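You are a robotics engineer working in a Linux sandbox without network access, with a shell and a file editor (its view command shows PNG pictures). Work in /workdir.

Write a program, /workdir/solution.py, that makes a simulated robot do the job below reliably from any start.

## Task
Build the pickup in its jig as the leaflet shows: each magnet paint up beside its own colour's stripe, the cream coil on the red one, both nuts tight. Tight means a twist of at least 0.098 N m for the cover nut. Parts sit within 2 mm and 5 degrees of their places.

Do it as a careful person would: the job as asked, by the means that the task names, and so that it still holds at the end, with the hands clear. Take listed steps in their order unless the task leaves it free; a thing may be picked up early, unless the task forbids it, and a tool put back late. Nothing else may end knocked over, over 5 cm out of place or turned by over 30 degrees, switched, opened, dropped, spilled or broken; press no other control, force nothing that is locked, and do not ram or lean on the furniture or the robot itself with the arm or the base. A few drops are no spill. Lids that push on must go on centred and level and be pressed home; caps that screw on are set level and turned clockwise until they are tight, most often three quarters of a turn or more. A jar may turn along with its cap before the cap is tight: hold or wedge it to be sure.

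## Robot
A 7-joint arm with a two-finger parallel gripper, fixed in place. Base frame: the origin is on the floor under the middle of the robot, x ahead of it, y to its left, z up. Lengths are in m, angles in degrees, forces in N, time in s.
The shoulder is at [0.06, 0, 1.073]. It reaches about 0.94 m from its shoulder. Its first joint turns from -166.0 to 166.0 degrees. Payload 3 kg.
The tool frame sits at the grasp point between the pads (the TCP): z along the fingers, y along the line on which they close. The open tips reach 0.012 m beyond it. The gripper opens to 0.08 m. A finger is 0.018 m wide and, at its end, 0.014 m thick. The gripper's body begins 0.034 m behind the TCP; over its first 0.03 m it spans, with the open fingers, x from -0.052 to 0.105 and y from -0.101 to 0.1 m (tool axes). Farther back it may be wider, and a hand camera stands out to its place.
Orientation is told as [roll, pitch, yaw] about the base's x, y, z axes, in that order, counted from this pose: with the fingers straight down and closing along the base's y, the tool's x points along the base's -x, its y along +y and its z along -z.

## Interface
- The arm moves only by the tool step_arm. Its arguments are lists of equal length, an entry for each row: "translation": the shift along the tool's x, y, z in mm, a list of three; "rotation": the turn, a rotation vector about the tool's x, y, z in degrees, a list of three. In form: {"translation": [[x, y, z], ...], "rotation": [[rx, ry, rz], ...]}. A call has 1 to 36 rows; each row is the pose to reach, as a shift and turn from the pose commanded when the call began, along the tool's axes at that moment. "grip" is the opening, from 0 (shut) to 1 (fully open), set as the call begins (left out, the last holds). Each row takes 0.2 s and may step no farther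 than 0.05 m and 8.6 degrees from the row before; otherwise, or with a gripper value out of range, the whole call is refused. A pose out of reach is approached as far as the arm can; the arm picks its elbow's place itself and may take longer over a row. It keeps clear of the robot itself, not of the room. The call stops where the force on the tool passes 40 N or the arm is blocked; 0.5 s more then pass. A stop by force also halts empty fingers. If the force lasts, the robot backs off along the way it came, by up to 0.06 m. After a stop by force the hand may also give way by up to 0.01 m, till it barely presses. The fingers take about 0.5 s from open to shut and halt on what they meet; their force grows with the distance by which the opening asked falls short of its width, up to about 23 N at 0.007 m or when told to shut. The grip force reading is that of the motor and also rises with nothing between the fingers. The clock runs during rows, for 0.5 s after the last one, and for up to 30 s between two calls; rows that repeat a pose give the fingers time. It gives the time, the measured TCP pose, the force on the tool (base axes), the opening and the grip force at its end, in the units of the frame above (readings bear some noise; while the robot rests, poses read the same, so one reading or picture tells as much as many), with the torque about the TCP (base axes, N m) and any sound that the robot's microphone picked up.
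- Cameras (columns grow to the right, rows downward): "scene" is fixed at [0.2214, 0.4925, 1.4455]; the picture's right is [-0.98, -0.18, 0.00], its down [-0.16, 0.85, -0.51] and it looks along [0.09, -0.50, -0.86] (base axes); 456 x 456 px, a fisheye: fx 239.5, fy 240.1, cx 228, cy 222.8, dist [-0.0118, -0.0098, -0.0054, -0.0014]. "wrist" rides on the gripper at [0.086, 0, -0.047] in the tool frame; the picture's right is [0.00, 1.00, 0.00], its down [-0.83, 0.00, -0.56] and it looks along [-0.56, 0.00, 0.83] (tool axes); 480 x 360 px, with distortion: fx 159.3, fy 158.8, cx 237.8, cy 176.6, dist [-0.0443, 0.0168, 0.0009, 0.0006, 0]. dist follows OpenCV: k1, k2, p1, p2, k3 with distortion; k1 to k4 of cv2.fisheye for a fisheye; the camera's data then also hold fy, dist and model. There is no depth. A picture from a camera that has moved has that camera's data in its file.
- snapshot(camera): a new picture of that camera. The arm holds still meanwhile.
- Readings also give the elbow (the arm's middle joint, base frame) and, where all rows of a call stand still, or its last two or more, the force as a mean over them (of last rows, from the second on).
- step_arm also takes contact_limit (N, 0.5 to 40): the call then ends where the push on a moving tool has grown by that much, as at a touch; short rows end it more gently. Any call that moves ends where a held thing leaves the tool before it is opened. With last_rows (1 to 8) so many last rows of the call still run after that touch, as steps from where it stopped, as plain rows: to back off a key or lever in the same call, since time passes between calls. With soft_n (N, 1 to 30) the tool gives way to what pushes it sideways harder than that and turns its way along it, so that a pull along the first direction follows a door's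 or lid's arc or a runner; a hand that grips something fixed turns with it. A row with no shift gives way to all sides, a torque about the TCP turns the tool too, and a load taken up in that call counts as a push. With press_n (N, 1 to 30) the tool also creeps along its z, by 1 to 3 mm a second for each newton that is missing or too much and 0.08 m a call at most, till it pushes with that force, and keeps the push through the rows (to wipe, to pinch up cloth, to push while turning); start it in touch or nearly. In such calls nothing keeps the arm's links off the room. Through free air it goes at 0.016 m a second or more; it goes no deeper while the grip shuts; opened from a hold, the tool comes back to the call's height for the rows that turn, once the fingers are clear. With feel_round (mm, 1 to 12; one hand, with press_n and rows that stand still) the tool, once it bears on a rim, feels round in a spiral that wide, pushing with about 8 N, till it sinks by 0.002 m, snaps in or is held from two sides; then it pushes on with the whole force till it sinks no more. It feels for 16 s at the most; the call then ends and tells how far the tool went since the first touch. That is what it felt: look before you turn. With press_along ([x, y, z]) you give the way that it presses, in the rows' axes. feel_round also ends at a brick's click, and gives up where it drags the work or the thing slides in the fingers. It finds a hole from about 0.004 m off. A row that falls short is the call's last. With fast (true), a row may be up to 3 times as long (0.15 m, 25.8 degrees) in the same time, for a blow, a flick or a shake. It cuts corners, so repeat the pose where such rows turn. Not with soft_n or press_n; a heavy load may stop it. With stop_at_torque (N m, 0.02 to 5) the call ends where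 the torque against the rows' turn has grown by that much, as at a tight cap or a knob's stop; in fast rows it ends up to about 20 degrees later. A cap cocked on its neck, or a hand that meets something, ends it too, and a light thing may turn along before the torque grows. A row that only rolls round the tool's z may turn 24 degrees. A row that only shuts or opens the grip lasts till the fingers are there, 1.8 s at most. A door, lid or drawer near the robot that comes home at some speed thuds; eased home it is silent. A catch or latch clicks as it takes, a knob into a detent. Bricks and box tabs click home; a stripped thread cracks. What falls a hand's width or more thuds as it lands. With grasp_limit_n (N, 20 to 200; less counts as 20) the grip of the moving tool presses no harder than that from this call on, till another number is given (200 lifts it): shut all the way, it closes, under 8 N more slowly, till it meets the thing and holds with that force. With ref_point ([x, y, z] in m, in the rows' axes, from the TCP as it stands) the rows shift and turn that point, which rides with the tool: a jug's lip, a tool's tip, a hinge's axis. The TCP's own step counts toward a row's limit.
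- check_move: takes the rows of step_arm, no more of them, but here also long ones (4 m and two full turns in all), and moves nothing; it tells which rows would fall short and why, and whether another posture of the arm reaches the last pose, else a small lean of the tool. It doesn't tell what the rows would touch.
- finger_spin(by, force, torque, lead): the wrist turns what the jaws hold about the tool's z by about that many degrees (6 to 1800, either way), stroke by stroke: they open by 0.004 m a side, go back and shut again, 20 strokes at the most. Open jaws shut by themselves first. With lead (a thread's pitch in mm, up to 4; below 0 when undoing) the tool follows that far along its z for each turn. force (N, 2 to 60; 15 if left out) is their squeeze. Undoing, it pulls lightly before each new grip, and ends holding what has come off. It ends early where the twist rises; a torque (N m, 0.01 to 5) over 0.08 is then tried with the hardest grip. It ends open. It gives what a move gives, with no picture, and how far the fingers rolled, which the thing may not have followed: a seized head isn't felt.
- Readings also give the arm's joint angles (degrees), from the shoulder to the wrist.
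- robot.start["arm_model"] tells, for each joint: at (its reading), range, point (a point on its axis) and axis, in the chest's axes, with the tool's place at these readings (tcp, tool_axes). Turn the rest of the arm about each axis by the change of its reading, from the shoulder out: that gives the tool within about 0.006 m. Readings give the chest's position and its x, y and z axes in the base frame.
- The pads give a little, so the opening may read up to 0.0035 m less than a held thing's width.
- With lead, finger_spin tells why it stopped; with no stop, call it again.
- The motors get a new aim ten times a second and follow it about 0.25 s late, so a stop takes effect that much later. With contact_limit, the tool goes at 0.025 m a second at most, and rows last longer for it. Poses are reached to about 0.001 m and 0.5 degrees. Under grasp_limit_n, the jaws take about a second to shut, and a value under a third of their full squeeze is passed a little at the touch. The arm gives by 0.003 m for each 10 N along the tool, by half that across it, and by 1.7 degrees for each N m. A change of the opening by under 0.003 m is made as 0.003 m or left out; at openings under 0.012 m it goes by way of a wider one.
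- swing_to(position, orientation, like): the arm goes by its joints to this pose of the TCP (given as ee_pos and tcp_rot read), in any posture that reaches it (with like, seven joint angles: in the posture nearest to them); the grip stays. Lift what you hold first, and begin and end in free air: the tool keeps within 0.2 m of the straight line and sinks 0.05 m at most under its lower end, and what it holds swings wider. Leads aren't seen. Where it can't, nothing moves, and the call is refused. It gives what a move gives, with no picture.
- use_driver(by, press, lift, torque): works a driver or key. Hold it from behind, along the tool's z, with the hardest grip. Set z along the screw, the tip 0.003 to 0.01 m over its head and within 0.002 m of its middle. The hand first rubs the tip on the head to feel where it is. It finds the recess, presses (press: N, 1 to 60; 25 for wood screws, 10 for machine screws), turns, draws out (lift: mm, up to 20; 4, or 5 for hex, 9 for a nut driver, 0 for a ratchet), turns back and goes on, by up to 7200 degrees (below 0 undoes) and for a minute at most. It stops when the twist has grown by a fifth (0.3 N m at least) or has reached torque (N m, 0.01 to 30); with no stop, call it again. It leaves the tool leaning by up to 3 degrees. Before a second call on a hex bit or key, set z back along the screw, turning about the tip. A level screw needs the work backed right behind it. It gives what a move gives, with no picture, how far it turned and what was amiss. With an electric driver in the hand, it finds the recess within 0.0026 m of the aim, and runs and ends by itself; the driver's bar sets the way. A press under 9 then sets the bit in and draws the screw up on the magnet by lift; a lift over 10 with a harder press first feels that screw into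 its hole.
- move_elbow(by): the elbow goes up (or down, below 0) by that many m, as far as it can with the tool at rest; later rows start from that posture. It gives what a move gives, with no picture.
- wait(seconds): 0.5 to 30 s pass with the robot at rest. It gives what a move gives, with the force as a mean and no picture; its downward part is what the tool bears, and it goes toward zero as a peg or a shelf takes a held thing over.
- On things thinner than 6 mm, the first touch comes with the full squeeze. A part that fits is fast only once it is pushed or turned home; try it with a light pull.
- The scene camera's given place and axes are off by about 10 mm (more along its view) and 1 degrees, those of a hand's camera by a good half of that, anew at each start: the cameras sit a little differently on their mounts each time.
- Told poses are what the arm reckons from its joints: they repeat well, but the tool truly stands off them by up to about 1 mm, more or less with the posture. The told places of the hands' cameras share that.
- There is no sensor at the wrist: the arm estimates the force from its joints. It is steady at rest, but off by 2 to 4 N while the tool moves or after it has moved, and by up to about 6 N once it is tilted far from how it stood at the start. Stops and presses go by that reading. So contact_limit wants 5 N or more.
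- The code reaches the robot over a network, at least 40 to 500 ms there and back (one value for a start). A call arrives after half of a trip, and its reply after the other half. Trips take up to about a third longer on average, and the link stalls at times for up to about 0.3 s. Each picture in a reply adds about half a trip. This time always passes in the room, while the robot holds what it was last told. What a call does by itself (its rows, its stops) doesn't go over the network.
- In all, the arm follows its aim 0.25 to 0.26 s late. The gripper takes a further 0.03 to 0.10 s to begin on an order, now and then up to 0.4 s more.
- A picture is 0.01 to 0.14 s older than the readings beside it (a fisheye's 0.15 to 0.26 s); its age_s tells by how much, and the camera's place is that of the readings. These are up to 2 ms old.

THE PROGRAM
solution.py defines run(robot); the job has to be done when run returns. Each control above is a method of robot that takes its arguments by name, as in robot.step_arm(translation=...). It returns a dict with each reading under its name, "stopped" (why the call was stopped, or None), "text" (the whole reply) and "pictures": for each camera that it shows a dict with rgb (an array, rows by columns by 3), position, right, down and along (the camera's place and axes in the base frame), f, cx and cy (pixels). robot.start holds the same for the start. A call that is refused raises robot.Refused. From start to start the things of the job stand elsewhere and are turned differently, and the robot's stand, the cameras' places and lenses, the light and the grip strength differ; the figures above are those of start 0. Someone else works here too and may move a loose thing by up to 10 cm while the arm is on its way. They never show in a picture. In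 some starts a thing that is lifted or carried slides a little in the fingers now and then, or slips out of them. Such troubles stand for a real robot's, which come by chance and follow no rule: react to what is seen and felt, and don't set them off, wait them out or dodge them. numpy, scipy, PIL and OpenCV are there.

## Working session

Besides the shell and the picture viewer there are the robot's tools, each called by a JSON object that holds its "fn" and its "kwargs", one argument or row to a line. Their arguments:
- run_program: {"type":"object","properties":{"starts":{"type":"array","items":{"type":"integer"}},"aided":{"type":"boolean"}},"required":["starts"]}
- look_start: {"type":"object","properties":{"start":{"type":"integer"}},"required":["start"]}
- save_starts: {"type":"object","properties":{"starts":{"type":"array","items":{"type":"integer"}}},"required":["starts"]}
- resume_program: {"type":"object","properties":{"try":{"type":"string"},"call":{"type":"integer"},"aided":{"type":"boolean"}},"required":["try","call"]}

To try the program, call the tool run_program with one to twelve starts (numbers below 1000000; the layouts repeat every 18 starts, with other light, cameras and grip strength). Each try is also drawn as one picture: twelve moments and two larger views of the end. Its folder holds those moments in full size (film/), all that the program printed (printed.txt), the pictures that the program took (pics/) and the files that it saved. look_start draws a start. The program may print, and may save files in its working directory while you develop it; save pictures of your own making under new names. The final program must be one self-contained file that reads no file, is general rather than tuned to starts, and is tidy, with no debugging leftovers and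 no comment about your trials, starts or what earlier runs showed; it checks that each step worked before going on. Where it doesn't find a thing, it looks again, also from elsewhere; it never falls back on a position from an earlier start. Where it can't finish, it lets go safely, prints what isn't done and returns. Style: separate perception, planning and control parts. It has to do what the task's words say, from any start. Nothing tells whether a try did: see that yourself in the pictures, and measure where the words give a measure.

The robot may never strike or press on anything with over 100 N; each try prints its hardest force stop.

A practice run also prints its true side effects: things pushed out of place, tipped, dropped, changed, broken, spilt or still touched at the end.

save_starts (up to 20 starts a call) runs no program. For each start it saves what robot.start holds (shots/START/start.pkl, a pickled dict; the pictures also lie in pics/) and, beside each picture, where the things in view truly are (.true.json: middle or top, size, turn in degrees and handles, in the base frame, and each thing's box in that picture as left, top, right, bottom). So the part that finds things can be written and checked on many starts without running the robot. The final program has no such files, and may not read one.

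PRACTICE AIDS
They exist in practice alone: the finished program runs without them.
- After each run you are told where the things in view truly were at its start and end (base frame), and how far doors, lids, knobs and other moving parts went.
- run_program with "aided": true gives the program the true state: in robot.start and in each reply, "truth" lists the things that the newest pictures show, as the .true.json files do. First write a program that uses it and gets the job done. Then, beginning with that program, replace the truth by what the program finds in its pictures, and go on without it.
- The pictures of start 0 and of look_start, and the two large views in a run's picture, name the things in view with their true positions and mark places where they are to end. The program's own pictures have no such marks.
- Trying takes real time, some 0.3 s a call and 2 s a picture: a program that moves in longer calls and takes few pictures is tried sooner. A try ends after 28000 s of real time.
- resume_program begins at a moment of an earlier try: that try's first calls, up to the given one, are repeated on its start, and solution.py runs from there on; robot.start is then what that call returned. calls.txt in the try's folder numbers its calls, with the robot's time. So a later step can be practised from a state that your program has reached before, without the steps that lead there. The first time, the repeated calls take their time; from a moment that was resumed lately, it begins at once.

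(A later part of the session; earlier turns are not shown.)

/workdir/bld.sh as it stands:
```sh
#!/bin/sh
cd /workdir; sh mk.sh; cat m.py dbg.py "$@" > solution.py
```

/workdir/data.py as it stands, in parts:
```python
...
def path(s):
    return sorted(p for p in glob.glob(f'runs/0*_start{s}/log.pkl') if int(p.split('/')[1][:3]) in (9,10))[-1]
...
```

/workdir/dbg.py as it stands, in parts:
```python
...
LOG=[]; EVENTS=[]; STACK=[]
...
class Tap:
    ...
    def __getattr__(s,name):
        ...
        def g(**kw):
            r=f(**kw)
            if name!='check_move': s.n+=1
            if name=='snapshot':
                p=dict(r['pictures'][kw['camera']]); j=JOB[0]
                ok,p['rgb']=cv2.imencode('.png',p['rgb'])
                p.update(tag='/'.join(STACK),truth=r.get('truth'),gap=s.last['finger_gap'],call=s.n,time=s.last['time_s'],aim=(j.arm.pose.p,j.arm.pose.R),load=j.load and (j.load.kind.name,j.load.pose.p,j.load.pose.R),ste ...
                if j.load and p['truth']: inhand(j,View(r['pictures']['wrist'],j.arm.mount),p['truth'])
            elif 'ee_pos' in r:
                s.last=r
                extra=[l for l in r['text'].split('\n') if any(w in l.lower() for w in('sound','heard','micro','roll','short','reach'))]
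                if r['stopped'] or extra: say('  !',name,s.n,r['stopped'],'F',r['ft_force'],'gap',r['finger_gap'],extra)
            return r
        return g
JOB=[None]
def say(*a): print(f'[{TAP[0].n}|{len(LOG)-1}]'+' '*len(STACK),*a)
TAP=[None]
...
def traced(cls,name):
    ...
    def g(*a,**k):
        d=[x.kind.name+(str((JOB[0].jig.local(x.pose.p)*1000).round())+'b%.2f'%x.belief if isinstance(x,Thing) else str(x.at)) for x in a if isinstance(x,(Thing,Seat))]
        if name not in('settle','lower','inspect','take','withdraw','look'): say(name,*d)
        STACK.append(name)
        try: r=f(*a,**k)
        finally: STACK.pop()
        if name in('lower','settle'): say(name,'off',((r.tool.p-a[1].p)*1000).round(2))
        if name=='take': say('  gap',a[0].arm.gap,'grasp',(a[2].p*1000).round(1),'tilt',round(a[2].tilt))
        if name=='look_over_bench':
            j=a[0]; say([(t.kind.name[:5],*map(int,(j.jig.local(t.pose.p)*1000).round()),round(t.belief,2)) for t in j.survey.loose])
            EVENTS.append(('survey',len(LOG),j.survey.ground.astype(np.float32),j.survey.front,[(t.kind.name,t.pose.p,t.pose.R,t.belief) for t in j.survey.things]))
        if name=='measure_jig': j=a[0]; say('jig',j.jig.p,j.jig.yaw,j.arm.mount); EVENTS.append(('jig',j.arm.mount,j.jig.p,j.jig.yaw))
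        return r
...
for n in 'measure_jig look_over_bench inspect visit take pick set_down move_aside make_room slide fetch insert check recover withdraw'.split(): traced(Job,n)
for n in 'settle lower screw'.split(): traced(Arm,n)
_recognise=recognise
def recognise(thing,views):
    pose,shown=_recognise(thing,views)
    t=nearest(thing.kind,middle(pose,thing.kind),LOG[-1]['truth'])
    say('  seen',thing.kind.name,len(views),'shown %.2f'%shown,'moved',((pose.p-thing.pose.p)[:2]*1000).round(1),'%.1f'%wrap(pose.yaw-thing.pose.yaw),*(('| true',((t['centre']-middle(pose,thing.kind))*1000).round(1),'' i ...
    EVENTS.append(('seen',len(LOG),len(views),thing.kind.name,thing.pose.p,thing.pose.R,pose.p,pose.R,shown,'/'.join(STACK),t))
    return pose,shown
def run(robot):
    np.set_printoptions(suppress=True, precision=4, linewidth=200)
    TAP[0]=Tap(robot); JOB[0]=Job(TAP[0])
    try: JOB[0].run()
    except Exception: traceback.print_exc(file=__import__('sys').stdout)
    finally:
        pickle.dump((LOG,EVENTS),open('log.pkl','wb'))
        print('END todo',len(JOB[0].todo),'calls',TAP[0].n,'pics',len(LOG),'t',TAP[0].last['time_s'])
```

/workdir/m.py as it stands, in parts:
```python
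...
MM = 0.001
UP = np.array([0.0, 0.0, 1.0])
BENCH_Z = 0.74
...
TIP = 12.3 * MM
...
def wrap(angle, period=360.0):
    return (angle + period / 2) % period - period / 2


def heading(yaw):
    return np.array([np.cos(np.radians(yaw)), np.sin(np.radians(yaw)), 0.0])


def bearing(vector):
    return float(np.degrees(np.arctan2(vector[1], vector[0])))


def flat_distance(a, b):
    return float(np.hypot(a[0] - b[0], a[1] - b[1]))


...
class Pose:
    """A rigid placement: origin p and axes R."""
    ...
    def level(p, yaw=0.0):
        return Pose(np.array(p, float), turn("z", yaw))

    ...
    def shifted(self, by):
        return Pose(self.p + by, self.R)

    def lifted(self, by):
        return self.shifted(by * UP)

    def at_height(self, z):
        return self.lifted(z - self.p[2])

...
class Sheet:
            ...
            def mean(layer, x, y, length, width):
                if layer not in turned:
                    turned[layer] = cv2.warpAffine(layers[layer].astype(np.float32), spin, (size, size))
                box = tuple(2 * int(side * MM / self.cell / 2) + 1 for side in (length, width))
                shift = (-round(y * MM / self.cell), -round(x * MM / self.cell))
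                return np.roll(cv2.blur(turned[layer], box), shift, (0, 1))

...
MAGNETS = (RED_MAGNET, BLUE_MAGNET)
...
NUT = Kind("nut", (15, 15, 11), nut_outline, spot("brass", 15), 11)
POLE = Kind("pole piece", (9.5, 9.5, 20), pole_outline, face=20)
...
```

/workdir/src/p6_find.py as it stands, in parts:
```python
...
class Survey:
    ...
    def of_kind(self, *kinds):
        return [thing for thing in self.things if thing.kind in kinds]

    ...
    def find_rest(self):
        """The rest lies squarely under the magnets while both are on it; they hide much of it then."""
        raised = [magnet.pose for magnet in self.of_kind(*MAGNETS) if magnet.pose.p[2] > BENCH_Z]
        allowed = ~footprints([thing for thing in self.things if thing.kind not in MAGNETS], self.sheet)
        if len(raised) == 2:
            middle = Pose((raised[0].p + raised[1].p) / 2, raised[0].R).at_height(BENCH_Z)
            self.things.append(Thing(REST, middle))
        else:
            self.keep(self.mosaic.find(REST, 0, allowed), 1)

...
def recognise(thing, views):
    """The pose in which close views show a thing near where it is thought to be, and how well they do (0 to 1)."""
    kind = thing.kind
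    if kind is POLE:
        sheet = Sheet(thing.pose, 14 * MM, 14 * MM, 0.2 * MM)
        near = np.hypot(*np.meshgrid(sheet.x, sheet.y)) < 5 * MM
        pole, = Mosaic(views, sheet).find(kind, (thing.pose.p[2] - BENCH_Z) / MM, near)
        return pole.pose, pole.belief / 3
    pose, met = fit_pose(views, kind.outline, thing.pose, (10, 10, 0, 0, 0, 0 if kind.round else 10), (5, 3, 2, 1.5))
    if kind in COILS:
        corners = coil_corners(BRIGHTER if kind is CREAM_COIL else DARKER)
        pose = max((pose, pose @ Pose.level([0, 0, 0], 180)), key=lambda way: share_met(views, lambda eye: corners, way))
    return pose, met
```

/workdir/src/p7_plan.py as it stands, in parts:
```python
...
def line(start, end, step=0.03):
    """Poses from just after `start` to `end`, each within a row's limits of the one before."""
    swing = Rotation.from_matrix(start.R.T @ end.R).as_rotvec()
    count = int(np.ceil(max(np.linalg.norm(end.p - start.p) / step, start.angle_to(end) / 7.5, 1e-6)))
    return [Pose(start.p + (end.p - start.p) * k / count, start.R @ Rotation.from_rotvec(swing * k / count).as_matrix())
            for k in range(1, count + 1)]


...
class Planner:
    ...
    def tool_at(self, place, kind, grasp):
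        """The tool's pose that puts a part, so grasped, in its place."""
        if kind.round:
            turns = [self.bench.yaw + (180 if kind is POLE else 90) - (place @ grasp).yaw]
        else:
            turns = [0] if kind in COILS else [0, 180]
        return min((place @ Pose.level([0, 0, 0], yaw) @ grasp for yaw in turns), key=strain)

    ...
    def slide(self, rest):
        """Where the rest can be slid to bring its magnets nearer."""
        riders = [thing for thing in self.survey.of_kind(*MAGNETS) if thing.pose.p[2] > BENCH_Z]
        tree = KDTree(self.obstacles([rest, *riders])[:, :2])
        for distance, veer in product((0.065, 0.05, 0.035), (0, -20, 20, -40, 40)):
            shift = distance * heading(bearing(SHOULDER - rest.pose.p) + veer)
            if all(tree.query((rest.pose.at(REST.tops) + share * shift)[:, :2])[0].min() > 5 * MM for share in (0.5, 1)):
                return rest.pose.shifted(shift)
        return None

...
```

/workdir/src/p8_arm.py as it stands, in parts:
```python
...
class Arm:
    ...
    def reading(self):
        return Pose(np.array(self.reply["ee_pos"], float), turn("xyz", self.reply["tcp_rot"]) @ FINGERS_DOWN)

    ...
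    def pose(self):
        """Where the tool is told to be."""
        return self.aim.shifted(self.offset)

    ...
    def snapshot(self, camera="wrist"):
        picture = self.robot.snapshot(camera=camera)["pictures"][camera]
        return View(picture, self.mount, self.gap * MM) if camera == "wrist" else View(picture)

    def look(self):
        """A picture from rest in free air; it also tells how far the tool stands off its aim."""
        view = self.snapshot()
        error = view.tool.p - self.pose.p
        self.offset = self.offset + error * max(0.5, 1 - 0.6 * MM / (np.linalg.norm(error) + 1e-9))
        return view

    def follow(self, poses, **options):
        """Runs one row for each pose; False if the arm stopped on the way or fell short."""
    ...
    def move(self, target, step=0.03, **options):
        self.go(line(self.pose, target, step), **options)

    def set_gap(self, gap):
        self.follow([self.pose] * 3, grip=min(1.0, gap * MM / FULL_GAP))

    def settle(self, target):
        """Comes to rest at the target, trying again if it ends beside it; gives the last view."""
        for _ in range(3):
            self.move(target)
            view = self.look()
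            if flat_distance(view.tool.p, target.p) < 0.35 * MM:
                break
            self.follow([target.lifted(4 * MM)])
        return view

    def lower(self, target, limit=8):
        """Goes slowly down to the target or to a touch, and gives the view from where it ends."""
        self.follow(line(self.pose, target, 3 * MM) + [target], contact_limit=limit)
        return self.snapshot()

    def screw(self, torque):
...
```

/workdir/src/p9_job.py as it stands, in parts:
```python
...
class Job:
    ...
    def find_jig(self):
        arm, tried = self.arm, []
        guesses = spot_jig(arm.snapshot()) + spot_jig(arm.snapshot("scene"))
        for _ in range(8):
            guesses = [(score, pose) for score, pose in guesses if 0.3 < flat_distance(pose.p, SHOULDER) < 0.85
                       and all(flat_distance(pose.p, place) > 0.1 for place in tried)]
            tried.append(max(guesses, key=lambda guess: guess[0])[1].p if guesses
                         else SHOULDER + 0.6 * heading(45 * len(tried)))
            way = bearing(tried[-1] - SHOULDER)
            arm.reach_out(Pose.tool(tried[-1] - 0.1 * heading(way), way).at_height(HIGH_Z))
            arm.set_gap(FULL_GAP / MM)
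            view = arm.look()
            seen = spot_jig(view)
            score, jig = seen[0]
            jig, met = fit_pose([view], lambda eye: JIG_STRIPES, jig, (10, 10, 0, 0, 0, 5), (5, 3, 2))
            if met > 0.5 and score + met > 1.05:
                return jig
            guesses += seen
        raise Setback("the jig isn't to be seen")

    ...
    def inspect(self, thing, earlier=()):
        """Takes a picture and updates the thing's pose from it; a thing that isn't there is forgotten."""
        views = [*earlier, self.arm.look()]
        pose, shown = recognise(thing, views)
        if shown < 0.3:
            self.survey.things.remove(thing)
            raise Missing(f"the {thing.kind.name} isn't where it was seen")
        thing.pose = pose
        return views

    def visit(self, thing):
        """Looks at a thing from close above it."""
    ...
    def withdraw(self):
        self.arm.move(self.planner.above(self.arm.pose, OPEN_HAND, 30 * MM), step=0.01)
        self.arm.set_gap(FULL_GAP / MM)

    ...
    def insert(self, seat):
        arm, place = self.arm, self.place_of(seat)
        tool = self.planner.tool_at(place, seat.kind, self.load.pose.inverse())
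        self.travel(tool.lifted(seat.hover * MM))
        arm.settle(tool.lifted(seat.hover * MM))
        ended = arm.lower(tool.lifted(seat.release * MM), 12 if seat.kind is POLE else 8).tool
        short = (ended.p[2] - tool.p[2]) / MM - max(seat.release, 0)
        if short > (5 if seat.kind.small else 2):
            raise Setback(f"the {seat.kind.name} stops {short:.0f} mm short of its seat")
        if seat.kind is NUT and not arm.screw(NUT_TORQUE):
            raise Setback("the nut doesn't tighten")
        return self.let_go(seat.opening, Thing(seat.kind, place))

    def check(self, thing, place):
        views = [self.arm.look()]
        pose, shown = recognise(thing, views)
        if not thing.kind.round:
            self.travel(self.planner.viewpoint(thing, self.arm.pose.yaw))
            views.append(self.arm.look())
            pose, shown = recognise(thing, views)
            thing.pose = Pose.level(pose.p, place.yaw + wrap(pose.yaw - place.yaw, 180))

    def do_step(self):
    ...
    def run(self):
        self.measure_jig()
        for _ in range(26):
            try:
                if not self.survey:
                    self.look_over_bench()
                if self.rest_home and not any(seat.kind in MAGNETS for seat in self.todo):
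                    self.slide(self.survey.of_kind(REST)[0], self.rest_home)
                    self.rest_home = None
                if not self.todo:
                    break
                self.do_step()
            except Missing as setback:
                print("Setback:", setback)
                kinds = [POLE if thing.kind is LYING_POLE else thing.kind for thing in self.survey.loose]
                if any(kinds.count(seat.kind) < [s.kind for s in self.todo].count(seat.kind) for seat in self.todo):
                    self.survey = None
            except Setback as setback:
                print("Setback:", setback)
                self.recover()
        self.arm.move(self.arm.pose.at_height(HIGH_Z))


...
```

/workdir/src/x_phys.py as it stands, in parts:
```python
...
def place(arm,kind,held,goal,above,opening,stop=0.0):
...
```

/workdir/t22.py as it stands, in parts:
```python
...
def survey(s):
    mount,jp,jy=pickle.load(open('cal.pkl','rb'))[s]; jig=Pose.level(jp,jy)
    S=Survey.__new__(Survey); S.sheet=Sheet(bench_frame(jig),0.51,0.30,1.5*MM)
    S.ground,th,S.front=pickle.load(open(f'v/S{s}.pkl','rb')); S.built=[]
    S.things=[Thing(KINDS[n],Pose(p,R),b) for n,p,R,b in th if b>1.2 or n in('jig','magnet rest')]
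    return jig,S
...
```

```bash
cd /workdir; python3 - <<'E'
def sub(p,*pairs):
    p='/workdir/src/'+p; s=open(p).read()
    for a,b in zip(pairs[::2],pairs[1::2]):
        assert a in s,(p,a); s=s.replace(a,b)
    open(p,'w').write(s)
open('/workdir/ed.py','w').write('''def sub(p,*pairs):
    p='/workdir/'+(p if p=='dbg.py' else 'src/'+p); s=open(p).read()
    for a,b in zip(pairs[::2],pairs[1::2]):
        assert a in s,(p,a); s=s.replace(a,b)
    open(p,'w').write(s)
''')
sub('p6_find.py','''        raised = [magnet.pose for magnet in self.of_kind(*MAGNETS) if magnet.pose.p[2] > BENCH_Z]
''','''        raised = [thing.pose for thing in self.loose if thing.kind in MAGNETS and thing.pose.p[2] > BENCH_Z]
''','''        return pole.pose, pole.belief / 3
''','''        towards = heading(bearing(np.mean([view.camera.p for view in views], 0) - pole.pose.p))
        return Pose(pole.pose.p - POLE_GLINT * towards, thing.pose.R), pole.belief / 3
''','''def recognise(thing''','''POLE_GLINT = 1.1 * MM    # a pole's near bevel shines and its far one is hidden, so its top seems this much nearer


def recognise(thing''')
sub('p7_plan.py','self.bench.yaw + (180 if kind is POLE else 90) - (place @ grasp).yaw','self.bench.yaw + 180 - (place @ grasp).yaw',
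'[thing for thing in self.survey.of_kind(*MAGNETS) if thing.pose.p[2] > BENCH_Z]','[thing for thing in self.survey.loose if thing.kind in MAGNETS and thing.pose.p[2] > BENCH_Z]')
sub('p8_arm.py','''    def settle(self, target):
        """Comes to rest at the target, trying again if it ends beside it; gives the last view."""
        for _ in range(3):
            self.move(target)
            view = self.look()
            if flat_distance(view.tool.p, target.p) < 0.35 * MM:
                break
            self.follow([target.lifted(4 * MM)])
        return view

''','','''        self.follow(line(self.pose, target, 3 * MM) + [target], contact_limit=limit)
        return self.snapshot()
''','''        above = target.at_height(self.pose.p[2])
        if not self.follow(line(self.pose, above) + line(above, target, 3 * MM) + [target], contact_limit=limit):
            self.aim = target.shifted(-self.offset).at_height(self.aim.p[2])
        return self.snapshot()

    def feel_in(self):
        """Feels round with what the fingers hold till it sinks into or onto its place; gives the view from there."""
        self.follow([self.pose] * 3, press_n=6, feel_round=3)
        self.aim = self.reading()
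        return self.snapshot()
''')
sub('p9_job.py','''        arm.settle(tool.lifted(seat.hover * MM))
        ended = arm.lower(tool.lifted(seat.release * MM), 12 if seat.kind is POLE else 8).tool
        short = (ended.p[2] - tool.p[2]) / MM - max(seat.release, 0)
        if short > (5 if seat.kind.small else 2):
''','''        arm.look()
        ended = arm.lower(tool.lifted(seat.release * MM), 12 if seat.kind is POLE else 8).tool
        short = (ended.p[2] - tool.p[2]) / MM - max(seat.release, 0)
        leeway = {POLE: 3, NUT: 7}.get(seat.kind, 2)
        if seat.kind.round and short > leeway:
            short = (arm.feel_in().tool.p[2] - tool.p[2]) / MM - max(seat.release, 0)
        if short > leeway:
''','''        pose, shown = recognise(thing, views)
        if not thing.kind.round:
''','''        pose, shown = recognise(thing, views)
        if thing.kind is POLE:
            tool = Pose(place.at_height(thing.top).p + TIP * UP, self.arm.pose.R)
            self.arm.set_gap(0)
            self.arm.lower(tool.lifted(-2.5 * MM), 6)
            self.withdraw()
        else:
''','''            thing.pose = Pose.level(pose.p, place.yaw + wrap(pose.yaw - place.yaw, 180))
''','''            thing.pose = Pose.level(pose.p, place.yaw + wrap(pose.yaw - place.yaw, 180))
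''','for _ in range(26):','for _ in range(24):')
E
sed -i "s/for n in 'settle lower screw'.split()/for n in 'feel_in lower screw'.split()/; s/if name in('lower','settle'): say/if name in('lower',): say/" dbg.py
python3 - <<'E'
import sys; sys.path.insert(0,'/workdir')
from ed import sub
sub('dbg.py',"""                extra=[l for l in r['text'].split('\\n') if any(w in l.lower() for w in('sound','heard','micro','roll','short','reach'))]
                if r['stopped'] or extra: say('  !',name,s.n,r['stopped'],'F',r['ft_force'],'gap',r['finger_gap'],extra)""",
"""                extra=[l[:200] for l in r['text'].split('\\n') if not l.startswith(('time_s','ee_pos','tcp_rot','ft_force','wrist_t','finger_gap','grip_f','joint a','elbow','chest','truth','stopped in row','mean','ft_')) and l.strip()]
                if r['stopped'] or extra: say('  !',name,(r['stopped'] or '')[:70],'F',r['ft_force'],'gap',r['finger_gap'],extra)""")
E
sh bld.sh
```

```text
(no output)
```

{"fn": "run_program", "kwargs": {
  "starts": [0,1,4,7],
  "aided": true
}}

```text
start 0: the program ran to its end; ended at 1068 s after 490 calls; force stops 0; side effects: none; picture: runs/020_start0/film.png
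truly, at the start (base frame, m): baseplate middle [0.312, 0.402, 0.758], turned 144.0 degrees; red magnet middle [0.283, 0.62, 0.757], turned -43.0 degrees; cream coil middle [0.411, 0.239, 0.747], turned 138.0 degrees; blue magnet middle [0.32, 0.66, 0.757], turned -43.0 degrees; black coil middle [0.494, 0.247, 0.747], turned 145.0 degrees; pole piece middle [0.211, 0.412, 0.75], turned -146.0 degrees; pole piece middle [0.178, 0.473, 0.75], turned 177.0 degrees; pole piece middle [0.153, 0.457, 0.75], turned -82.0 degrees; pole piece middle [0.1, 0.58, 0.75], turned 120.0 degrees; pole piece middle [0.119, 0.517, 0.75], turned 156.0 degrees; pole piece middle [0.343, 0.776, 0.75], turned 97.0 degrees; pole piece middle [0.091, 0.618, 0.75], turned 150.0 degrees; pickup cover middle [0.572, 0.374, 0.748], turned -9.0 degrees; pole holder middle [0.218, 0.557, 0.748], turned -45.0 degrees
truly, at the end (base frame, m): baseplate middle [0.423, 0.473, 0.77], turned 135.0 degrees; red magnet middle [0.283, 0.62, 0.757], turned -43.0 degrees; cream coil middle [0.411, 0.239, 0.747], turned 138.0 degrees; blue magnet middle [0.32, 0.66, 0.757], turned -43.0 degrees; black coil middle [0.494, 0.247, 0.747], turned 145.0 degrees; pole piece middle [0.343, 0.776, 0.75], turned 97.0 degrees; pole piece middle [0.54, 0.504, 0.75], turned -128.0 degrees; pole piece middle [0.426, 0.632, 0.75], turned -116.0 degrees; pickup cover middle [0.572, 0.374, 0.748], turned -9.0 degrees; cover nut middle [0.703, 0.417, 0.745], turned -130.0 degrees; cover nut middle [0.742, 0.382, 0.745], turned 174.0 degrees; cage nut middle [0.734, 0.11, 0.905], turned -45.0 degrees; rectifier valve middle [0.761, 0.083, 0.843], turned -45.0 degrees; valve cage middle [0.8, 0.044, 0.864], turned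 -45.0 degrees; burnt valve middle [0.658, 0.209, 0.786], turned -45.0 degrees; power valve middle [0.799, 0.045, 0.846], turned -45.0 degrees
der); short by 0.008 m and 0.0 degrees)', "joints allow a turn about the tool's z of: [120.0, -200.0]"]
Setback: the arm fell short of its aim
[487|213] recover
[488|213]    ! step_arm  F [-0.8, -1.1, 2.0] gap 0.0794 ["joints allow a turn about the tool's z of: [120.0, -200.0]"]
[489|213]    ! step_arm  F [-0.8, -1.1, 2.1] gap 0.0794 ["joints allow a turn about the tool's z of: [120.0, -200.0]"]
[490|213]     ! step_arm  F [-0.6, -1.1, 2.9] gap 0.0794 ['out of reach, approached as far as the arm can: row 2 (row 2: joint 1 at its end (1 is at the shoulder); short by 0.008 m and 0.0 degrees)', "joints allow a turn about the tool's z of: [120.0, -200.0]"]
Traceback (most recent call last):
  File "solution.py", line 1506, in run
    self.look_over_bench()
    ~~~~~~~~~~~~~~~~~~~~^^
  File "solution.py", line 1581, in g
    try: r=f(*a,**k)
           ~^^^^^^^^
  File "solution.py", line 1288, in look_over_bench
    arm.move(Pose.tool(place - beyond * heading(bearing(place - SHOULDER)), bench.yaw + 90))
    ~~~~~~~~^^^^^^^^^^^^^^^^^^^^^^^^^^^^^^^^^^^^^^^^^^^^^^^^^^^^^^^^^^^^^^^^^^^^^^^^^^^^^^^^
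  File "solution.py", line 1155, in move
    self.go(line(self.pose, target, step), **options)
    ~~~~~~~^^^^^^^^^^^^^^^^^^^^^^^^^^^^^^^^^^^^^^^^^^
  File "solution.py", line 1152, in go
    raise Setback(self.reply["stopped"] or "the arm fell short of its aim")
<run_path>.Setback: the arm fell short of its aim

During handling of the above exception, another exception occurred:

Traceback (most recent call last):
  File "solution.py", line 1603, in run
    try: JOB[0].run()
         ~~~~~~~~~~^^
  File "solution.py", line 1520, in run
    self.recover()
    ~~~~~~~~~~~~^^
  File "solution.py", line 1581, in g
    try: r=f(*a,**k)
           ~^^^^^^^^
  File "solution.py", line 1498, in recover
    self.withdraw()
    ~~~~~~~~~~~~~^^
  File "solution.py", line 1581, in g
    try: r=f(*a,**k)
           ~^^^^^^^^
  File "solution.py", line 1351, in withdraw
    self.arm.move(self.planner.above(self.arm.pose, OPEN_HAND, 30 * MM), step=0.01)
    ~~~~~~~~~~~~~^^^^^^^^^^^^^^^^^^^^^^^^^^^^^^^^^^^^^^^^^^^^^^^^^^^^^^^^^^^^^^^^^^
  File "solution.py", line 1155, in move
    self.go(line(self.pose, target, step), **options)
    ~~~~~~~^^^^^^^^^^^^^^^^^^^^^^^^^^^^^^^^^^^^^^^^^^
  File "solution.py", line 1152, in go
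    raise Setback(self.reply["stopped"] or "the arm fell short of its aim")
<run_path>.Setback: the arm fell short of its aim
END todo 18 calls 490 pics 214 t 1067.8

start 1: the program ran to its end; ended at 1909 s after 903 calls; force stops 0; side effects: none; picture: runs/020_start1/film.png
truly, at the start (base frame, m): baseplate middle [0.262, 0.376, 0.758], turned -153.0 degrees; red magnet middle [0.202, 0.631, 0.757], turned -42.0 degrees; cream coil middle [0.36, 0.245, 0.747], turned 34.0 degrees; blue magnet middle [0.238, 0.672, 0.757], turned -42.0 degrees; black coil middle [0.523, 0.336, 0.747], turned -173.0 degrees; pole piece middle [0.148, 0.387, 0.75], turned -150.0 degrees; pole piece middle [0.385, 0.626, 0.75], turned -118.0 degrees; pole piece middle [0.292, 0.581, 0.75], turned 114.0 degrees; pole piece middle [0.129, 0.772, 0.75], turned 140.0 degrees; pole piece middle [0.369, 0.567, 0.75], turned -177.0 degrees; pole piece middle [0.107, 0.457, 0.75], turned 2.0 degrees; pole piece middle [0.325, 0.508, 0.762], turned 40.0 degrees; pole piece middle [0.139, 0.626, 0.75], turned 107.0 degrees; pole piece middle [0.384, 0.561, 0.745], turned 139.0 degrees; pickup cover middle [0.458, 0.498, 0.748], turned 129.0 degrees; cover nut middle [0.467, 0.399, 0.745], turned 127.0 degrees
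truly, at the end (base frame, m): baseplate middle [0.352, 0.472, 0.77], turned -45.0 degrees; pickup cover middle [0.352, 0.473, 0.769], turned -45.0 degrees; cover nut middle [0.309, 0.516, 0.783], turned 112.0 degrees; cover nut middle [0.236, 0.441, 0.745], turned 88.0 degrees; pole holder middle [0.147, 0.557, 0.748], turned -45.0 degrees; magnet rest middle [0.22, 0.652, 0.747], turned -42.0 degrees; pickup leaflet middle [0.502, 0.726, 0.873], turned -53.0 degrees
z of: [150.0, -260.0]"]
[881|352]       seen nut 2 shown 0.94 moved [0.2 0.2] 0.0 | true [-0.3 -0.8 -0.5]  tilt 0
[882|352]      ! step_arm  F [0.9, -0.7, 1.0] gap 0.0264 ["joints allow a turn about the tool's z of: [150.0, -260.0]"]
[883|352]       ! step_arm  F [0.9, -0.6, 0.7] gap 0.0264 ["joints allow a turn about the tool's z of: [150.0, -260.0]"]
[884|353]    lower off [ 0.12  0.48 -0.11]
[885|353]      ! step_arm  F [0.9, -0.8, 0.7] gap 0.0148 ["joints allow a turn about the tool's z of: [150.0, -260.0]"]
[886|354]     gap 14.8 grasp [ 0.   0.  16.3] tilt 0
[887|354]     ! step_arm  F [0.7, -0.5, 0.4] gap 0.0148 ["joints allow a turn about the tool's z of: [150.0, -260.0]"]
[887|354] insert nut(-61.0, 0, 25)
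[888|354]    ! step_arm  F [0.8, -0.2, 1.1] gap 0.0148 ["joints allow a turn about the tool's z of: [230.0, -180.0]"]
[890|355]     ! step_arm stopped in row 5: the force on the tool changed by as much as was aske F [0.1, -0.5, 0.8] gap 0.0148 ["joints allow a turn about the tool's z of: [230.0, -180.0]"]
[891|356]  lower off [ 0.14  0.04 11.14]
[891|356]  feel_in
[892|356]     ! step_arm  F [3.5, -1.8, 7.9] gap 0.0148 ["joints allow a turn about the tool's z of: [230.0, -180.0]", 'the tool went since the first touch: [-0.0017, -0.0024, -0.0003]']
Setback: the nut stops 11 mm short of its seat
[893|357] recover
[894|357]    ! step_arm  F [3.1, -2.3, 8.4] gap 0.0148 ["joints allow a turn about the tool's z of: [230.0, -180.0]"]
[895|357]    ! step_arm  F [0.2, -1.2, -0.2] gap 0.0148 ["joints allow a turn about the tool's z of: [230.0, -180.0]"]
[895|357]  set_down
[896|357]     ! step_arm  F [0.7, -0.7, 0.8] gap 0.0148 ["joints allow a turn about the tool's z of: [150.0, -260.0]"]
[897|358]     held nut [ 1.5 -0.3 -0.3] tilt 0 vs 0 
[898|358]      ! step_arm  F [0.6, -0.7, 2.2] gap 0.0148 ["joints allow a turn about the tool's z of: [150.0, -260.0]"]
[899|359]      held nut [ 0.7 -0.9 -1. ] tilt 0 vs 0 
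[899|359]   lower off [ 0.01 -0.02  0.01]
[900|359]     ! step_arm  F [0.1, -1.0, 1.1] gap 0.0258 ["joints allow a turn about the tool's z of: [150.0, -260.0]"]
[901|359]      ! step_arm  F [1.0, -1.6, 1.1] gap 0.0258 ["joints allow a turn about the tool's z of: [150.0, -260.0]"]
[902|359]      ! step_arm  F [1.0, -1.5, 1.0] gap 0.08 ["joints allow a turn about the tool's z of: [150.0, -260.0]"]
[903|359]   ! step_arm  F [1.2, -0.5, 0.5] gap 0.08 ["joints allow a turn about the tool's z of: [120.0, -210.0]"]
END todo 2 calls 903 pics 360 t 1909.0

start 4: the program ran to its end; ended at 1263 s after 878 calls; force stops 0; side effects: none; picture: runs/020_start4/film.png
truly, at the start (base frame, m): baseplate middle [0.28, 0.476, 0.758], turned 61.0 degrees; red magnet middle [0.296, 0.791, 0.757], turned -23.0 degrees; cream coil middle [0.387, 0.346, 0.747], turned -100.0 degrees; blue magnet middle [0.317, 0.841, 0.757], turned -23.0 degrees; black coil middle [0.495, 0.38, 0.747], turned -51.0 degrees; pole piece middle [0.43, 0.643, 0.75], turned 177.0 degrees; pole piece middle [0.404, 0.702, 0.75], turned 45.0 degrees; pole piece middle [0.368, 0.622, 0.762], turned -4.0 degrees; pole piece middle [0.074, 0.709, 0.75], turned 47.0 degrees; pole piece middle [0.374, 0.544, 0.762], turned 123.0 degrees; pole piece middle [0.409, 0.538, 0.762], turned 162.0 degrees; pole piece middle [0.378, 0.723, 0.75], turned 107.0 degrees; pole piece middle [0.022, 0.743, 0.75], turned -105.0 degrees; pole piece middle [0.268, 0.589, 0.75], turned 45.0 degrees; pickup cover middle [0.572, 0.451, 0.748], turned -64.0 degrees; cover nut middle [0.595, 0.574, 0.745], turned 33.0 degrees
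truly, at the end (base frame, m): baseplate middle [0.387, 0.579, 0.77], turned 135.0 degrees; red magnet middle [0.378, 0.57, 0.757], turned -44.0 degrees; cream coil middle [0.387, 0.346, 0.747], turned -100.0 degrees; blue magnet middle [0.396, 0.588, 0.757], turned -44.0 degrees; black coil middle [0.495, 0.38, 0.747], turned -51.0 degrees; pole piece middle [0.43, 0.643, 0.75], turned 177.0 degrees; pole piece middle [0.404, 0.702, 0.75], turned 45.0 degrees; pole piece middle [0.074, 0.709, 0.75], turned 47.0 degrees; pole piece middle [0.367, 0.451, 0.75], turned 120.0 degrees; pole piece middle [0.378, 0.723, 0.75], turned 107.0 degrees; pole piece middle [0.022, 0.743, 0.75], turned -105.0 degrees; pickup cover middle [0.572, 0.451, 0.748], turned -64.0 degrees; cover nut middle [0.595, 0.574, 0.745], turned 33.0 degrees; cover nut middle [0.679, 0.366, 0.745], turned -108.0 degrees; cage nut middle [0.699, 0.216, 0.905], turned -45.0 degrees; rectifier valve middle [0.725, 0.19, 0.843], turned -45.0 degrees
oulder); short by 0.01 m and 0.0 degrees)', "joints allow a turn about the tool's z of: [110.0, -210.0]"]
Setback: the arm fell short of its aim
[875|371] recover
[876|371]    ! step_arm  F [0.4, -0.8, 0.7] gap 0.0796 ["joints allow a turn about the tool's z of: [110.0, -210.0]"]
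[877|371]    ! step_arm  F [0.5, -0.8, 0.7] gap 0.0796 ["joints allow a turn about the tool's z of: [110.0, -210.0]"]
[878|371]     ! step_arm  F [0.9, -0.7, -0.1] gap 0.0796 ['out of reach, approached as far as the arm can: row 2 (row 2: joint 1 at its end (1 is at the shoulder); short by 0.007 m and 0.0 degrees)', "joints allow a turn about the tool's z of: [110.0, -210.0]"]
Traceback (most recent call last):
  File "solution.py", line 1506, in run
    self.look_over_bench()
    ~~~~~~~~~~~~~~~~~~~~^^
  File "solution.py", line 1581, in g
    try: r=f(*a,**k)
           ~^^^^^^^^
  File "solution.py", line 1288, in look_over_bench
    arm.move(Pose.tool(place - beyond * heading(bearing(place - SHOULDER)), bench.yaw + 90))
    ~~~~~~~~^^^^^^^^^^^^^^^^^^^^^^^^^^^^^^^^^^^^^^^^^^^^^^^^^^^^^^^^^^^^^^^^^^^^^^^^^^^^^^^^
  File "solution.py", line 1155, in move
    self.go(line(self.pose, target, step), **options)
    ~~~~~~~^^^^^^^^^^^^^^^^^^^^^^^^^^^^^^^^^^^^^^^^^^
  File "solution.py", line 1152, in go
    raise Setback(self.reply["stopped"] or "the arm fell short of its aim")
<run_path>.Setback: the arm fell short of its aim

During handling of the above exception, another exception occurred:

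Traceback (most recent call last):
  File "solution.py", line 1603, in run
    try: JOB[0].run()
         ~~~~~~~~~~^^
  File "solution.py", line 1520, in run
    self.recover()
    ~~~~~~~~~~~~^^
  File "solution.py", line 1581, in g
    try: r=f(*a,**k)
           ~^^^^^^^^
  File "solution.py", line 1498, in recover
    self.withdraw()
    ~~~~~~~~~~~~~^^
  File "solution.py", line 1581, in g
    try: r=f(*a,**k)
           ~^^^^^^^^
  File "solution.py", line 1351, in withdraw
    self.arm.move(self.planner.above(self.arm.pose, OPEN_HAND, 30 * MM), step=0.01)
    ~~~~~~~~~~~~~^^^^^^^^^^^^^^^^^^^^^^^^^^^^^^^^^^^^^^^^^^^^^^^^^^^^^^^^^^^^^^^^^^
  File "solution.py", line 1155, in move
    self.go(line(self.pose, target, step), **options)
    ~~~~~~~^^^^^^^^^^^^^^^^^^^^^^^^^^^^^^^^^^^^^^^^^^
  File "solution.py", line 1152, in go
    raise Setback(self.reply["stopped"] or "the arm fell short of its aim")
<run_path>.Setback: the arm fell short of its aim
END todo 15 calls 878 pics 372 t 1262.8

start 7: the program ran to its end; ended at 465 s after 323 calls; force stops 0; side effects: none; picture: runs/020_start7/film.png
truly, at the start (base frame, m): baseplate middle [0.231, 0.439, 0.758], turned 56.0 degrees; red magnet middle [0.207, 0.725, 0.757], turned -68.0 degrees; cream coil middle [0.503, 0.233, 0.747], turned 100.0 degrees; blue magnet middle [0.257, 0.746, 0.757], turned -68.0 degrees; black coil middle [0.333, 0.378, 0.747], turned -21.0 degrees; pole piece middle [0.073, 0.72, 0.75], turned -104.0 degrees; pole piece middle [0.185, 0.825, 0.75], turned 97.0 degrees; pole piece middle [0.239, 0.352, 0.75], turned -28.0 degrees; pole piece middle [0.298, 0.638, 0.745], turned 45.0 degrees; pole piece middle [0.259, 0.617, 0.75], turned 70.0 degrees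; pole piece middle [0.018, 0.64, 0.75], turned 105.0 degrees; pickup cover middle [0.524, 0.421, 0.748], turned -64.0 degrees; cover nut middle [0.662, 0.508, 0.745], turned -88.0 degrees; pole holder middle [0.147, 0.628, 0.748], turned -45.0 degrees; magnet rest middle [0.232, 0.735, 0.747], turned -68.0 degrees
truly, at the end (base frame, m): baseplate middle [0.352, 0.543, 0.77], turned 135.0 degrees; red magnet middle [0.342, 0.534, 0.757], turned -45.0 degrees; cream coil middle [0.503, 0.233, 0.747], turned 100.0 degrees; blue magnet middle [0.397, 0.605, 0.75], turned -88.0 degrees; black coil middle [0.333, 0.378, 0.747], turned -21.0 degrees; pole piece middle [0.391, 0.671, 0.745], turned -36.0 degrees; pole piece middle [0.422, 0.557, 0.75], turned 36.0 degrees; pole piece middle [0.427, 0.617, 0.75], turned -37.0 degrees; pole piece middle [0.387, 0.431, 0.75], turned 113.0 degrees; pickup cover middle [0.524, 0.421, 0.748], turned -64.0 degrees; cover nut middle [0.494, 0.572, 0.745], turned -60.0 degrees; cover nut middle [0.662, 0.508, 0.745], turned -88.0 degrees; cage nut middle [0.663, 0.181, 0.905], turned -45.0 degrees; rectifier valve middle [0.69, 0.154, 0.843], turned -45.0 degrees; valve cage middle [0.73, 0.115, 0.864], turned -45.0 degrees; power valve middle [0.728, 0.116, 0.846], turned -45.0 degrees
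e shoulder); short by 0.028 m and 0.0 degrees)', "joints allow a turn about the tool's z of: [110.0, -210.0]"]
Setback: the arm fell short of its aim
[320|138] recover
[321|138]    ! step_arm  F [1.1, -1.1, -1.6] gap 0.08 ["joints allow a turn about the tool's z of: [110.0, -210.0]"]
[322|138]    ! step_arm  F [1.2, -1.4, -1.6] gap 0.08 ["joints allow a turn about the tool's z of: [110.0, -210.0]"]
[323|138]     ! step_arm  F [0.3, -1.8, -2.6] gap 0.08 ['out of reach, approached as far as the arm can: row 2 (row 2: joint 1 at its end (1 is at the shoulder); short by 0.008 m and 0.0 degrees)', "joints allow a turn about the tool's z of: [110.0, -210.0]"]
Traceback (most recent call last):
  File "solution.py", line 1506, in run
    self.look_over_bench()
    ~~~~~~~~~~~~~~~~~~~~^^
  File "solution.py", line 1581, in g
    try: r=f(*a,**k)
           ~^^^^^^^^
  File "solution.py", line 1288, in look_over_bench
    arm.move(Pose.tool(place - beyond * heading(bearing(place - SHOULDER)), bench.yaw + 90))
    ~~~~~~~~^^^^^^^^^^^^^^^^^^^^^^^^^^^^^^^^^^^^^^^^^^^^^^^^^^^^^^^^^^^^^^^^^^^^^^^^^^^^^^^^
  File "solution.py", line 1155, in move
    self.go(line(self.pose, target, step), **options)
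    ~~~~~~~^^^^^^^^^^^^^^^^^^^^^^^^^^^^^^^^^^^^^^^^^^
  File "solution.py", line 1152, in go
    raise Setback(self.reply["stopped"] or "the arm fell short of its aim")
<run_path>.Setback: the arm fell short of its aim

During handling of the above exception, another exception occurred:

Traceback (most recent call last):
  File "solution.py", line 1603, in run
    try: JOB[0].run()
         ~~~~~~~~~~^^
  File "solution.py", line 1520, in run
    self.recover()
    ~~~~~~~~~~~~^^
  File "solution.py", line 1581, in g
    try: r=f(*a,**k)
           ~^^^^^^^^
  File "solution.py", line 1498, in recover
    self.withdraw()
    ~~~~~~~~~~~~~^^
  File "solution.py", line 1581, in g
    try: r=f(*a,**k)
           ~^^^^^^^^
  File "solution.py", line 1351, in withdraw
    self.arm.move(self.planner.above(self.arm.pose, OPEN_HAND, 30 * MM), step=0.01)
    ~~~~~~~~~~~~~^^^^^^^^^^^^^^^^^^^^^^^^^^^^^^^^^^^^^^^^^^^^^^^^^^^^^^^^^^^^^^^^^^
  File "solution.py", line 1155, in move
    self.go(line(self.pose, target, step), **options)
    ~~~~~~~^^^^^^^^^^^^^^^^^^^^^^^^^^^^^^^^^^^^^^^^^^
  File "solution.py", line 1152, in go
    raise Setback(self.reply["stopped"] or "the arm fell short of its aim")
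<run_path>.Setback: the arm fell short of its aim
END todo 16 calls 323 pics 139 t 465.2
```

```bash
cd /workdir; python3 - <<'E'
from ed import sub
sub('dbg.py',"def say(*a): print(f'[{TAP[0].n}|{len(LOG)-1}]'+' '*len(STACK),*a)",
"""import builtins
TRACE=open('trace.txt','w')
def say(*a): builtins.print(f'[{TAP[0].n}|{len(LOG)-1}]'+' '*len(STACK),*a,file=TRACE,flush=True)
NOTES=[]
def print(*a): say(*a); NOTES.append(' '.join(map(str,a)))""","'stopped in row',","'stopped in row','joints allow',",
"traceback.print_exc(file=__import__('sys').stdout)","traceback.print_exc(file=TRACE); NOTES.append('CRASH')",
"        print('END todo'","        from collections import Counter\n        builtins.print([f'{v}x {k[:70]}' for k,v in Counter(NOTES).items()])\n        builtins.print('END todo'")
E
f(){ grep -v "F \[.*\] gap [0-9.]* \[\"joints allow[^]]*\]\"\]$" $1 | cut -c1-230; }
f runs/020_start0/printed.txt | head -60; echo; f runs/020_start7/printed.txt | grep -n -B12 -A3 Setback | head -120
```

```text
[0|-1] measure_jig
[26|12] jig [0.4242 0.4734 0.752 ] -44.92863532125878 [ 0.0021 -0.0035 -0.0028  0.0073 -0.0038 -0.0091 -0.0005]
[26|12] look_over_bench
[66|32] [('cover', 175, 36, -12, 1.99), ('basep', -28, -128, -12, 1.82), ('cream', 156, -173, -12, 1.59), ('black', 209, -109, -12, 1.79), ('red m', -204, 6, 2, 1.9), ('blue ', -205, 60, 2, 1.89), ('magne', -204, 33, -12, 1.0), ('
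[66|32] move_aside pole piece[56.  3.  0.]b1.82
[66|32]  visit pole piece[56.  3.  0.]b1.82
[68|33]      seen pole piece 1 shown 0.66 moved [-0.1  0.1] 0.0 | true [-0.8 -1.1  0. ]  tilt 0
[68|33]  pick pole piece[56.  3.  0.]b1.82
[70|34]       seen pole piece 2 shown 0.59 moved [-0.2  0.1] 0.0 | true [-0.7 -1.2  0. ]  tilt 0
[73|35]    lower off [ 0.56 -0.43  0.08]
[75|36]     gap 8.399999999999999 grasp [ 0.   0.  25.3] tilt 0
[76|36]  set_down
[78|37]     held pole piece [1.8 0.4 2. ] tilt 1 vs 0 
[80|38]      held pole piece [ 1.7 -0.4  1.7] tilt 1 vs 0 
[80|38]   lower off [1.02 0.04 2.2 ]
[83|38] fetch baseplate(0, 0, 0)
[83|38]  visit baseplate[ -28. -128.  -12.]b1.82
[85|39]      seen baseplate 1 shown 0.89 moved [0.  0.4] -0.1 | true [-1.9 -1.5  0. ] -179.9 tilt 0
[85|39]  pick baseplate[ -29. -127.  -12.]b1.82
[87|40]       seen baseplate 2 shown 0.86 moved [ 0.  -0.1] -0.1 | true [-1.9 -1.4  0. ] -179.9 tilt 0
[90|41]    lower off [-0.59 -0.24  0.06]
[92|42]     gap 52.8 grasp [-26.    0.   19.3] tilt 0
[93|42] insert baseplate(0, 0, 0)
Setback: stopped in row 9: the held thing left the tool; the commanded pose is now the measured one
[94|42] recover
[98|42] look_over_bench
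[139|62] [('cover', 175, 36, -12, 2.01), ('basep', -446, -259, -12, 1.32), ('cream', 156, -173, -12, 1.63), ('black', 210, -109, -12, 1.76), ('red m', -204, 6, 2, 1.91), ('blue ', -205, 60, 2, 1.88), ('magne', -205, 33, -12, 1.0),
[139|62] fetch baseplate(0, 0, 0)
[139|62]  visit baseplate[-446. -259.  -12.]b1.32
[141|63]      seen baseplate 1 shown 0.48 moved [-1.8 -2.2] 0.6 | true [ 499.2 -129.7   12. ] 179.6 tilt 0
[141|63]  pick baseplate[-446. -262.  -12.]b1.32
[143|64]       seen baseplate 2 shown 0.40 moved [-0.2 -0.5] 0.1 | true [ 499.4 -129.2   12. ] 179.5 tilt 0
[146|65]    lower off [-0.64  0.06  0.63]
Setback: the fingers shut to 0 mm on the baseplate
[147|65] recover
[151|65] look_over_bench
[192|85] [('cover', 175, 36, -12, 2.03), ('basep', -445, -259, -12, 1.28), ('cream', 156, -173, -12, 1.63), ('black', 210, -109, -12, 1.82), ('red m', -204, 6, 2, 1.92), ('blue ', -205, 60, 2, 1.83), ('magne', -204, 33, -12, 1.0),
[192|85] fetch baseplate(0, 0, 0)
[192|85]  visit baseplate[-445. -259.  -12.]b1.28
[194|86]      seen baseplate 1 shown 0.53 moved [-1.9 -2.4] 0.4 | true [ 498.4 -128.9   12. ] 179.7 tilt 0
[194|86]  pick baseplate[-444. -262.  -12.]b1.28
[196|87]       seen baseplate 2 shown 0.40 moved [ 0.2 -0.7] 0.3 | true [ 498.2 -128.2   12. ] 179.4 tilt 0
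[199|88]    lower off [-0.09  0.11  0.18]
Setback: the fingers shut to 0 mm on the baseplate
[200|88] recover
[204|88] look_over_bench
[245|108] [('cover', 176, 36, -12, 2.03), ('basep', -445, -259, -12, 1.34), ('cream', 156, -173, -12, 1.6), ('black', 210, -109, -12, 1.78), ('red m', -204, 6, 2, 1.9), ('blue ', -205, 60, 2, 1.83), ('magne', -205, 33, -12, 1.0), 
[245|108] fetch baseplate(0, 0, 0)
[245|108]  visit baseplate[-445. -259.  -12.]b1.34
[247|109]      seen baseplate 1 shown 0.48 moved [-1.1 -2.6] 0.7 | true [ 497.7 -128.9   12. ] 179.3 tilt 0
[247|109]  pick baseplate[-444. -261.  -12.]b1.34
[249|110]       seen baseplate 2 shown 0.37 moved [-0.2 -0.4] 0.1 | true [ 497.9 -128.5   12. ] 179.2 tilt 0
[252|111]    lower off [-0.26  0.25 -0.11]
Setback: the fingers shut to 0 mm on the baseplate
[253|111] recover
[257|111] look_over_bench
[298|131] [('cover', 175, 36, -12, 2.01), ('basep', -445, -259, -12, 1.31), ('cream', 156, -173, -12, 1.64), ('black', 210, -109, -12, 1.82), ('red m', -204, 6, 2, 1.91), ('blue ', -205, 60, 2, 1.86), ('magne', -205, 33, -12, 1.0)
[298|131] fetch baseplate(0, 0, 0)
[298|131]  visit baseplate[-445. -259.  -12.]b1.31
[300|132]      seen baseplate 1 shown 0.45 moved [-1.6 -1.9] 0.5 | true [ 498.3 -129.4   12. ] 179.7 tilt 0

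51-[134|58]  lower off [-0.19 -0.46  1.25]
52-[137|58] check red magnet[ -0. -13.   2.]b1.00
53-[138|59]    seen red magnet 1 shown 0.94 moved [-0.6  0.4] -0.0 | true [-1.4  0.   0. ] 0.0 tilt 0
54-[140|60]    seen red magnet 2 shown 0.89 moved [-1.   0.5] -0.0 | true [-1. -0.  0.] 0.0 tilt 0
55-[140|60] fetch blue magnet(0, 12.8, 2)
56-[140|60]  visit blue magnet[-210.   75.    2.]b1.86
57-[142|61]      seen blue magnet 1 shown 0.91 moved [-0.8  0.9] -0.3 | true [-0.7  1.2  0. ] 179.8 tilt 0
58-[142|61]  pick blue magnet[-211.   75.    2.]b1.86
59-[144|62]       seen blue magnet 2 shown 0.90 moved [-0.4  1.1] 0.0 | true [-0.3  0.1  0. ] 179.8 tilt 0
60-[147|63]    lower off [0.42 0.45 0.06]
61-[149|64]     gap 21.499999999999996 grasp [ 0.   0.  14.8] tilt 0
62-[150|64] insert blue magnet(0, 12.8, 2)
63:Setback: stopped in row 11: the held thing left the tool; the commanded pose is now the measured one
64-[151|64] recover
65-[155|64] look_over_bench
66-[196|84] [('cover', 208, 36, -12, 2.06), ('cream', 326, -112, -12, 2.04), ('black', 103, -130, -12, 1.89), ('magne', -221, 51, -12, 1.77), ('nut', 244, 194, -12, 2.02), ('nut', 80, 120, -12, 2.02), ('pole ', -323, -74, -12, 2.46),
67-[196|84] fetch blue magnet(0, 12.8, 2)
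68:Setback: no blue magnet is to be seen
69-[196|84] recover
70-[200|84] look_over_bench
71-[241|104] [('cover', 208, 36, -12, 2.06), ('cream', 326, -112, -12, 2.06), ('black', 103, -129, -12, 1.91), ('magne', -221, 51, -12, 1.78), ('nut', 80, 120, -12, 2.05), ('nut', 244, 194, -12, 2.02), ('pole ', -323, -74, -12, 2.46)
72-[241|104] fetch blue magnet(0, 12.8, 2)
73:Setback: no blue magnet is to be seen
74-[241|104] recover
75-[245|104] look_over_bench
76-[286|124] [('cover', 208, 36, -12, 2.05), ('cream', 326, -112, -12, 2.0), ('black', 103, -129, -12, 1.91), ('magne', -221, 51, -12, 1.75), ('nut', 80, 120, -12, 2.04), ('nut', 244, 194, -12, 2.02), ('pole ', -323, -74, -12, 2.48),
77-[286|124] fetch blue magnet(0, 12.8, 2)
78:Setback: no blue magnet is to be seen
79-[286|124] recover
80-[290|124] look_over_bench
81-[320|138]    ! step_arm  F [1.5, -1.2, -1.8] gap 0.08 ['out of reach, approached as far as the arm can: row 8 (row 8: joint 1 at its end (1 is at the shoulder); short by 0.028 m and 0.0 degrees)', "joints allow a turn about the to
82:Setback: the arm fell short of its aim
83-[320|138] recover
84-[323|138]     ! step_arm  F [0.3, -1.8, -2.6] gap 0.08 ['out of reach, approached as far as the arm can: row 2 (row 2: joint 1 at its end (1 is at the shoulder); short by 0.008 m and 0.0 degrees)', "joints allow a turn about the t
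85-Traceback (most recent call last):
--
87-    self.look_over_bench()
88-    ~~~~~~~~~~~~~~~~~~~~^^
89-  File "solution.py", line 1581, in g
90-    try: r=f(*a,**k)
91-           ~^^^^^^^^
92-  File "solution.py", line 1288, in look_over_bench
93-    arm.move(Pose.tool(place - beyond * heading(bearing(place - SHOULDER)), bench.yaw + 90))
94-    ~~~~~~~~^^^^^^^^^^^^^^^^^^^^^^^^^^^^^^^^^^^^^^^^^^^^^^^^^^^^^^^^^^^^^^^^^^^^^^^^^^^^^^^^
95-  File "solution.py", line 1155, in move
96-    self.go(line(self.pose, target, step), **options)
97-    ~~~~~~~^^^^^^^^^^^^^^^^^^^^^^^^^^^^^^^^^^^^^^^^^^
98-  File "solution.py", line 1152, in go
99:    raise Setback(self.reply["stopped"] or "the arm fell short of its aim")
100:<run_path>.Setback: the arm fell short of its aim
101-
102-During handling of the above exception, another exception occurred:
103-
--
115-    self.withdraw()
116-    ~~~~~~~~~~~~~^^
117-  File "solution.py", line 1581, in g
118-    try: r=f(*a,**k)
119-           ~^^^^^^^^
120-  File "solution.py", line 1351, in withdraw
121-    self.arm.move(self.planner.above(self.arm.pose, OPEN_HAND, 30 * MM), step=0.01)
122-    ~~~~~~~~~~~~~^^^^^^^^^^^^^^^^^^^^^^^^^^^^^^^^^^^^^^^^^^^^^^^^^^^^^^^^^^^^^^^^^^
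123-  File "solution.py", line 1155, in move
124-    self.go(line(self.pose, target, step), **options)
125-    ~~~~~~~^^^^^^^^^^^^^^^^^^^^^^^^^^^^^^^^^^^^^^^^^^
126-  File "solution.py", line 1152, in go
127:    raise Setback(self.reply["stopped"] or "the arm fell short of its aim")
128:<run_path>.Setback: the arm fell short of its aim
129-END todo 16 calls 323 pics 139 t 465.2
```

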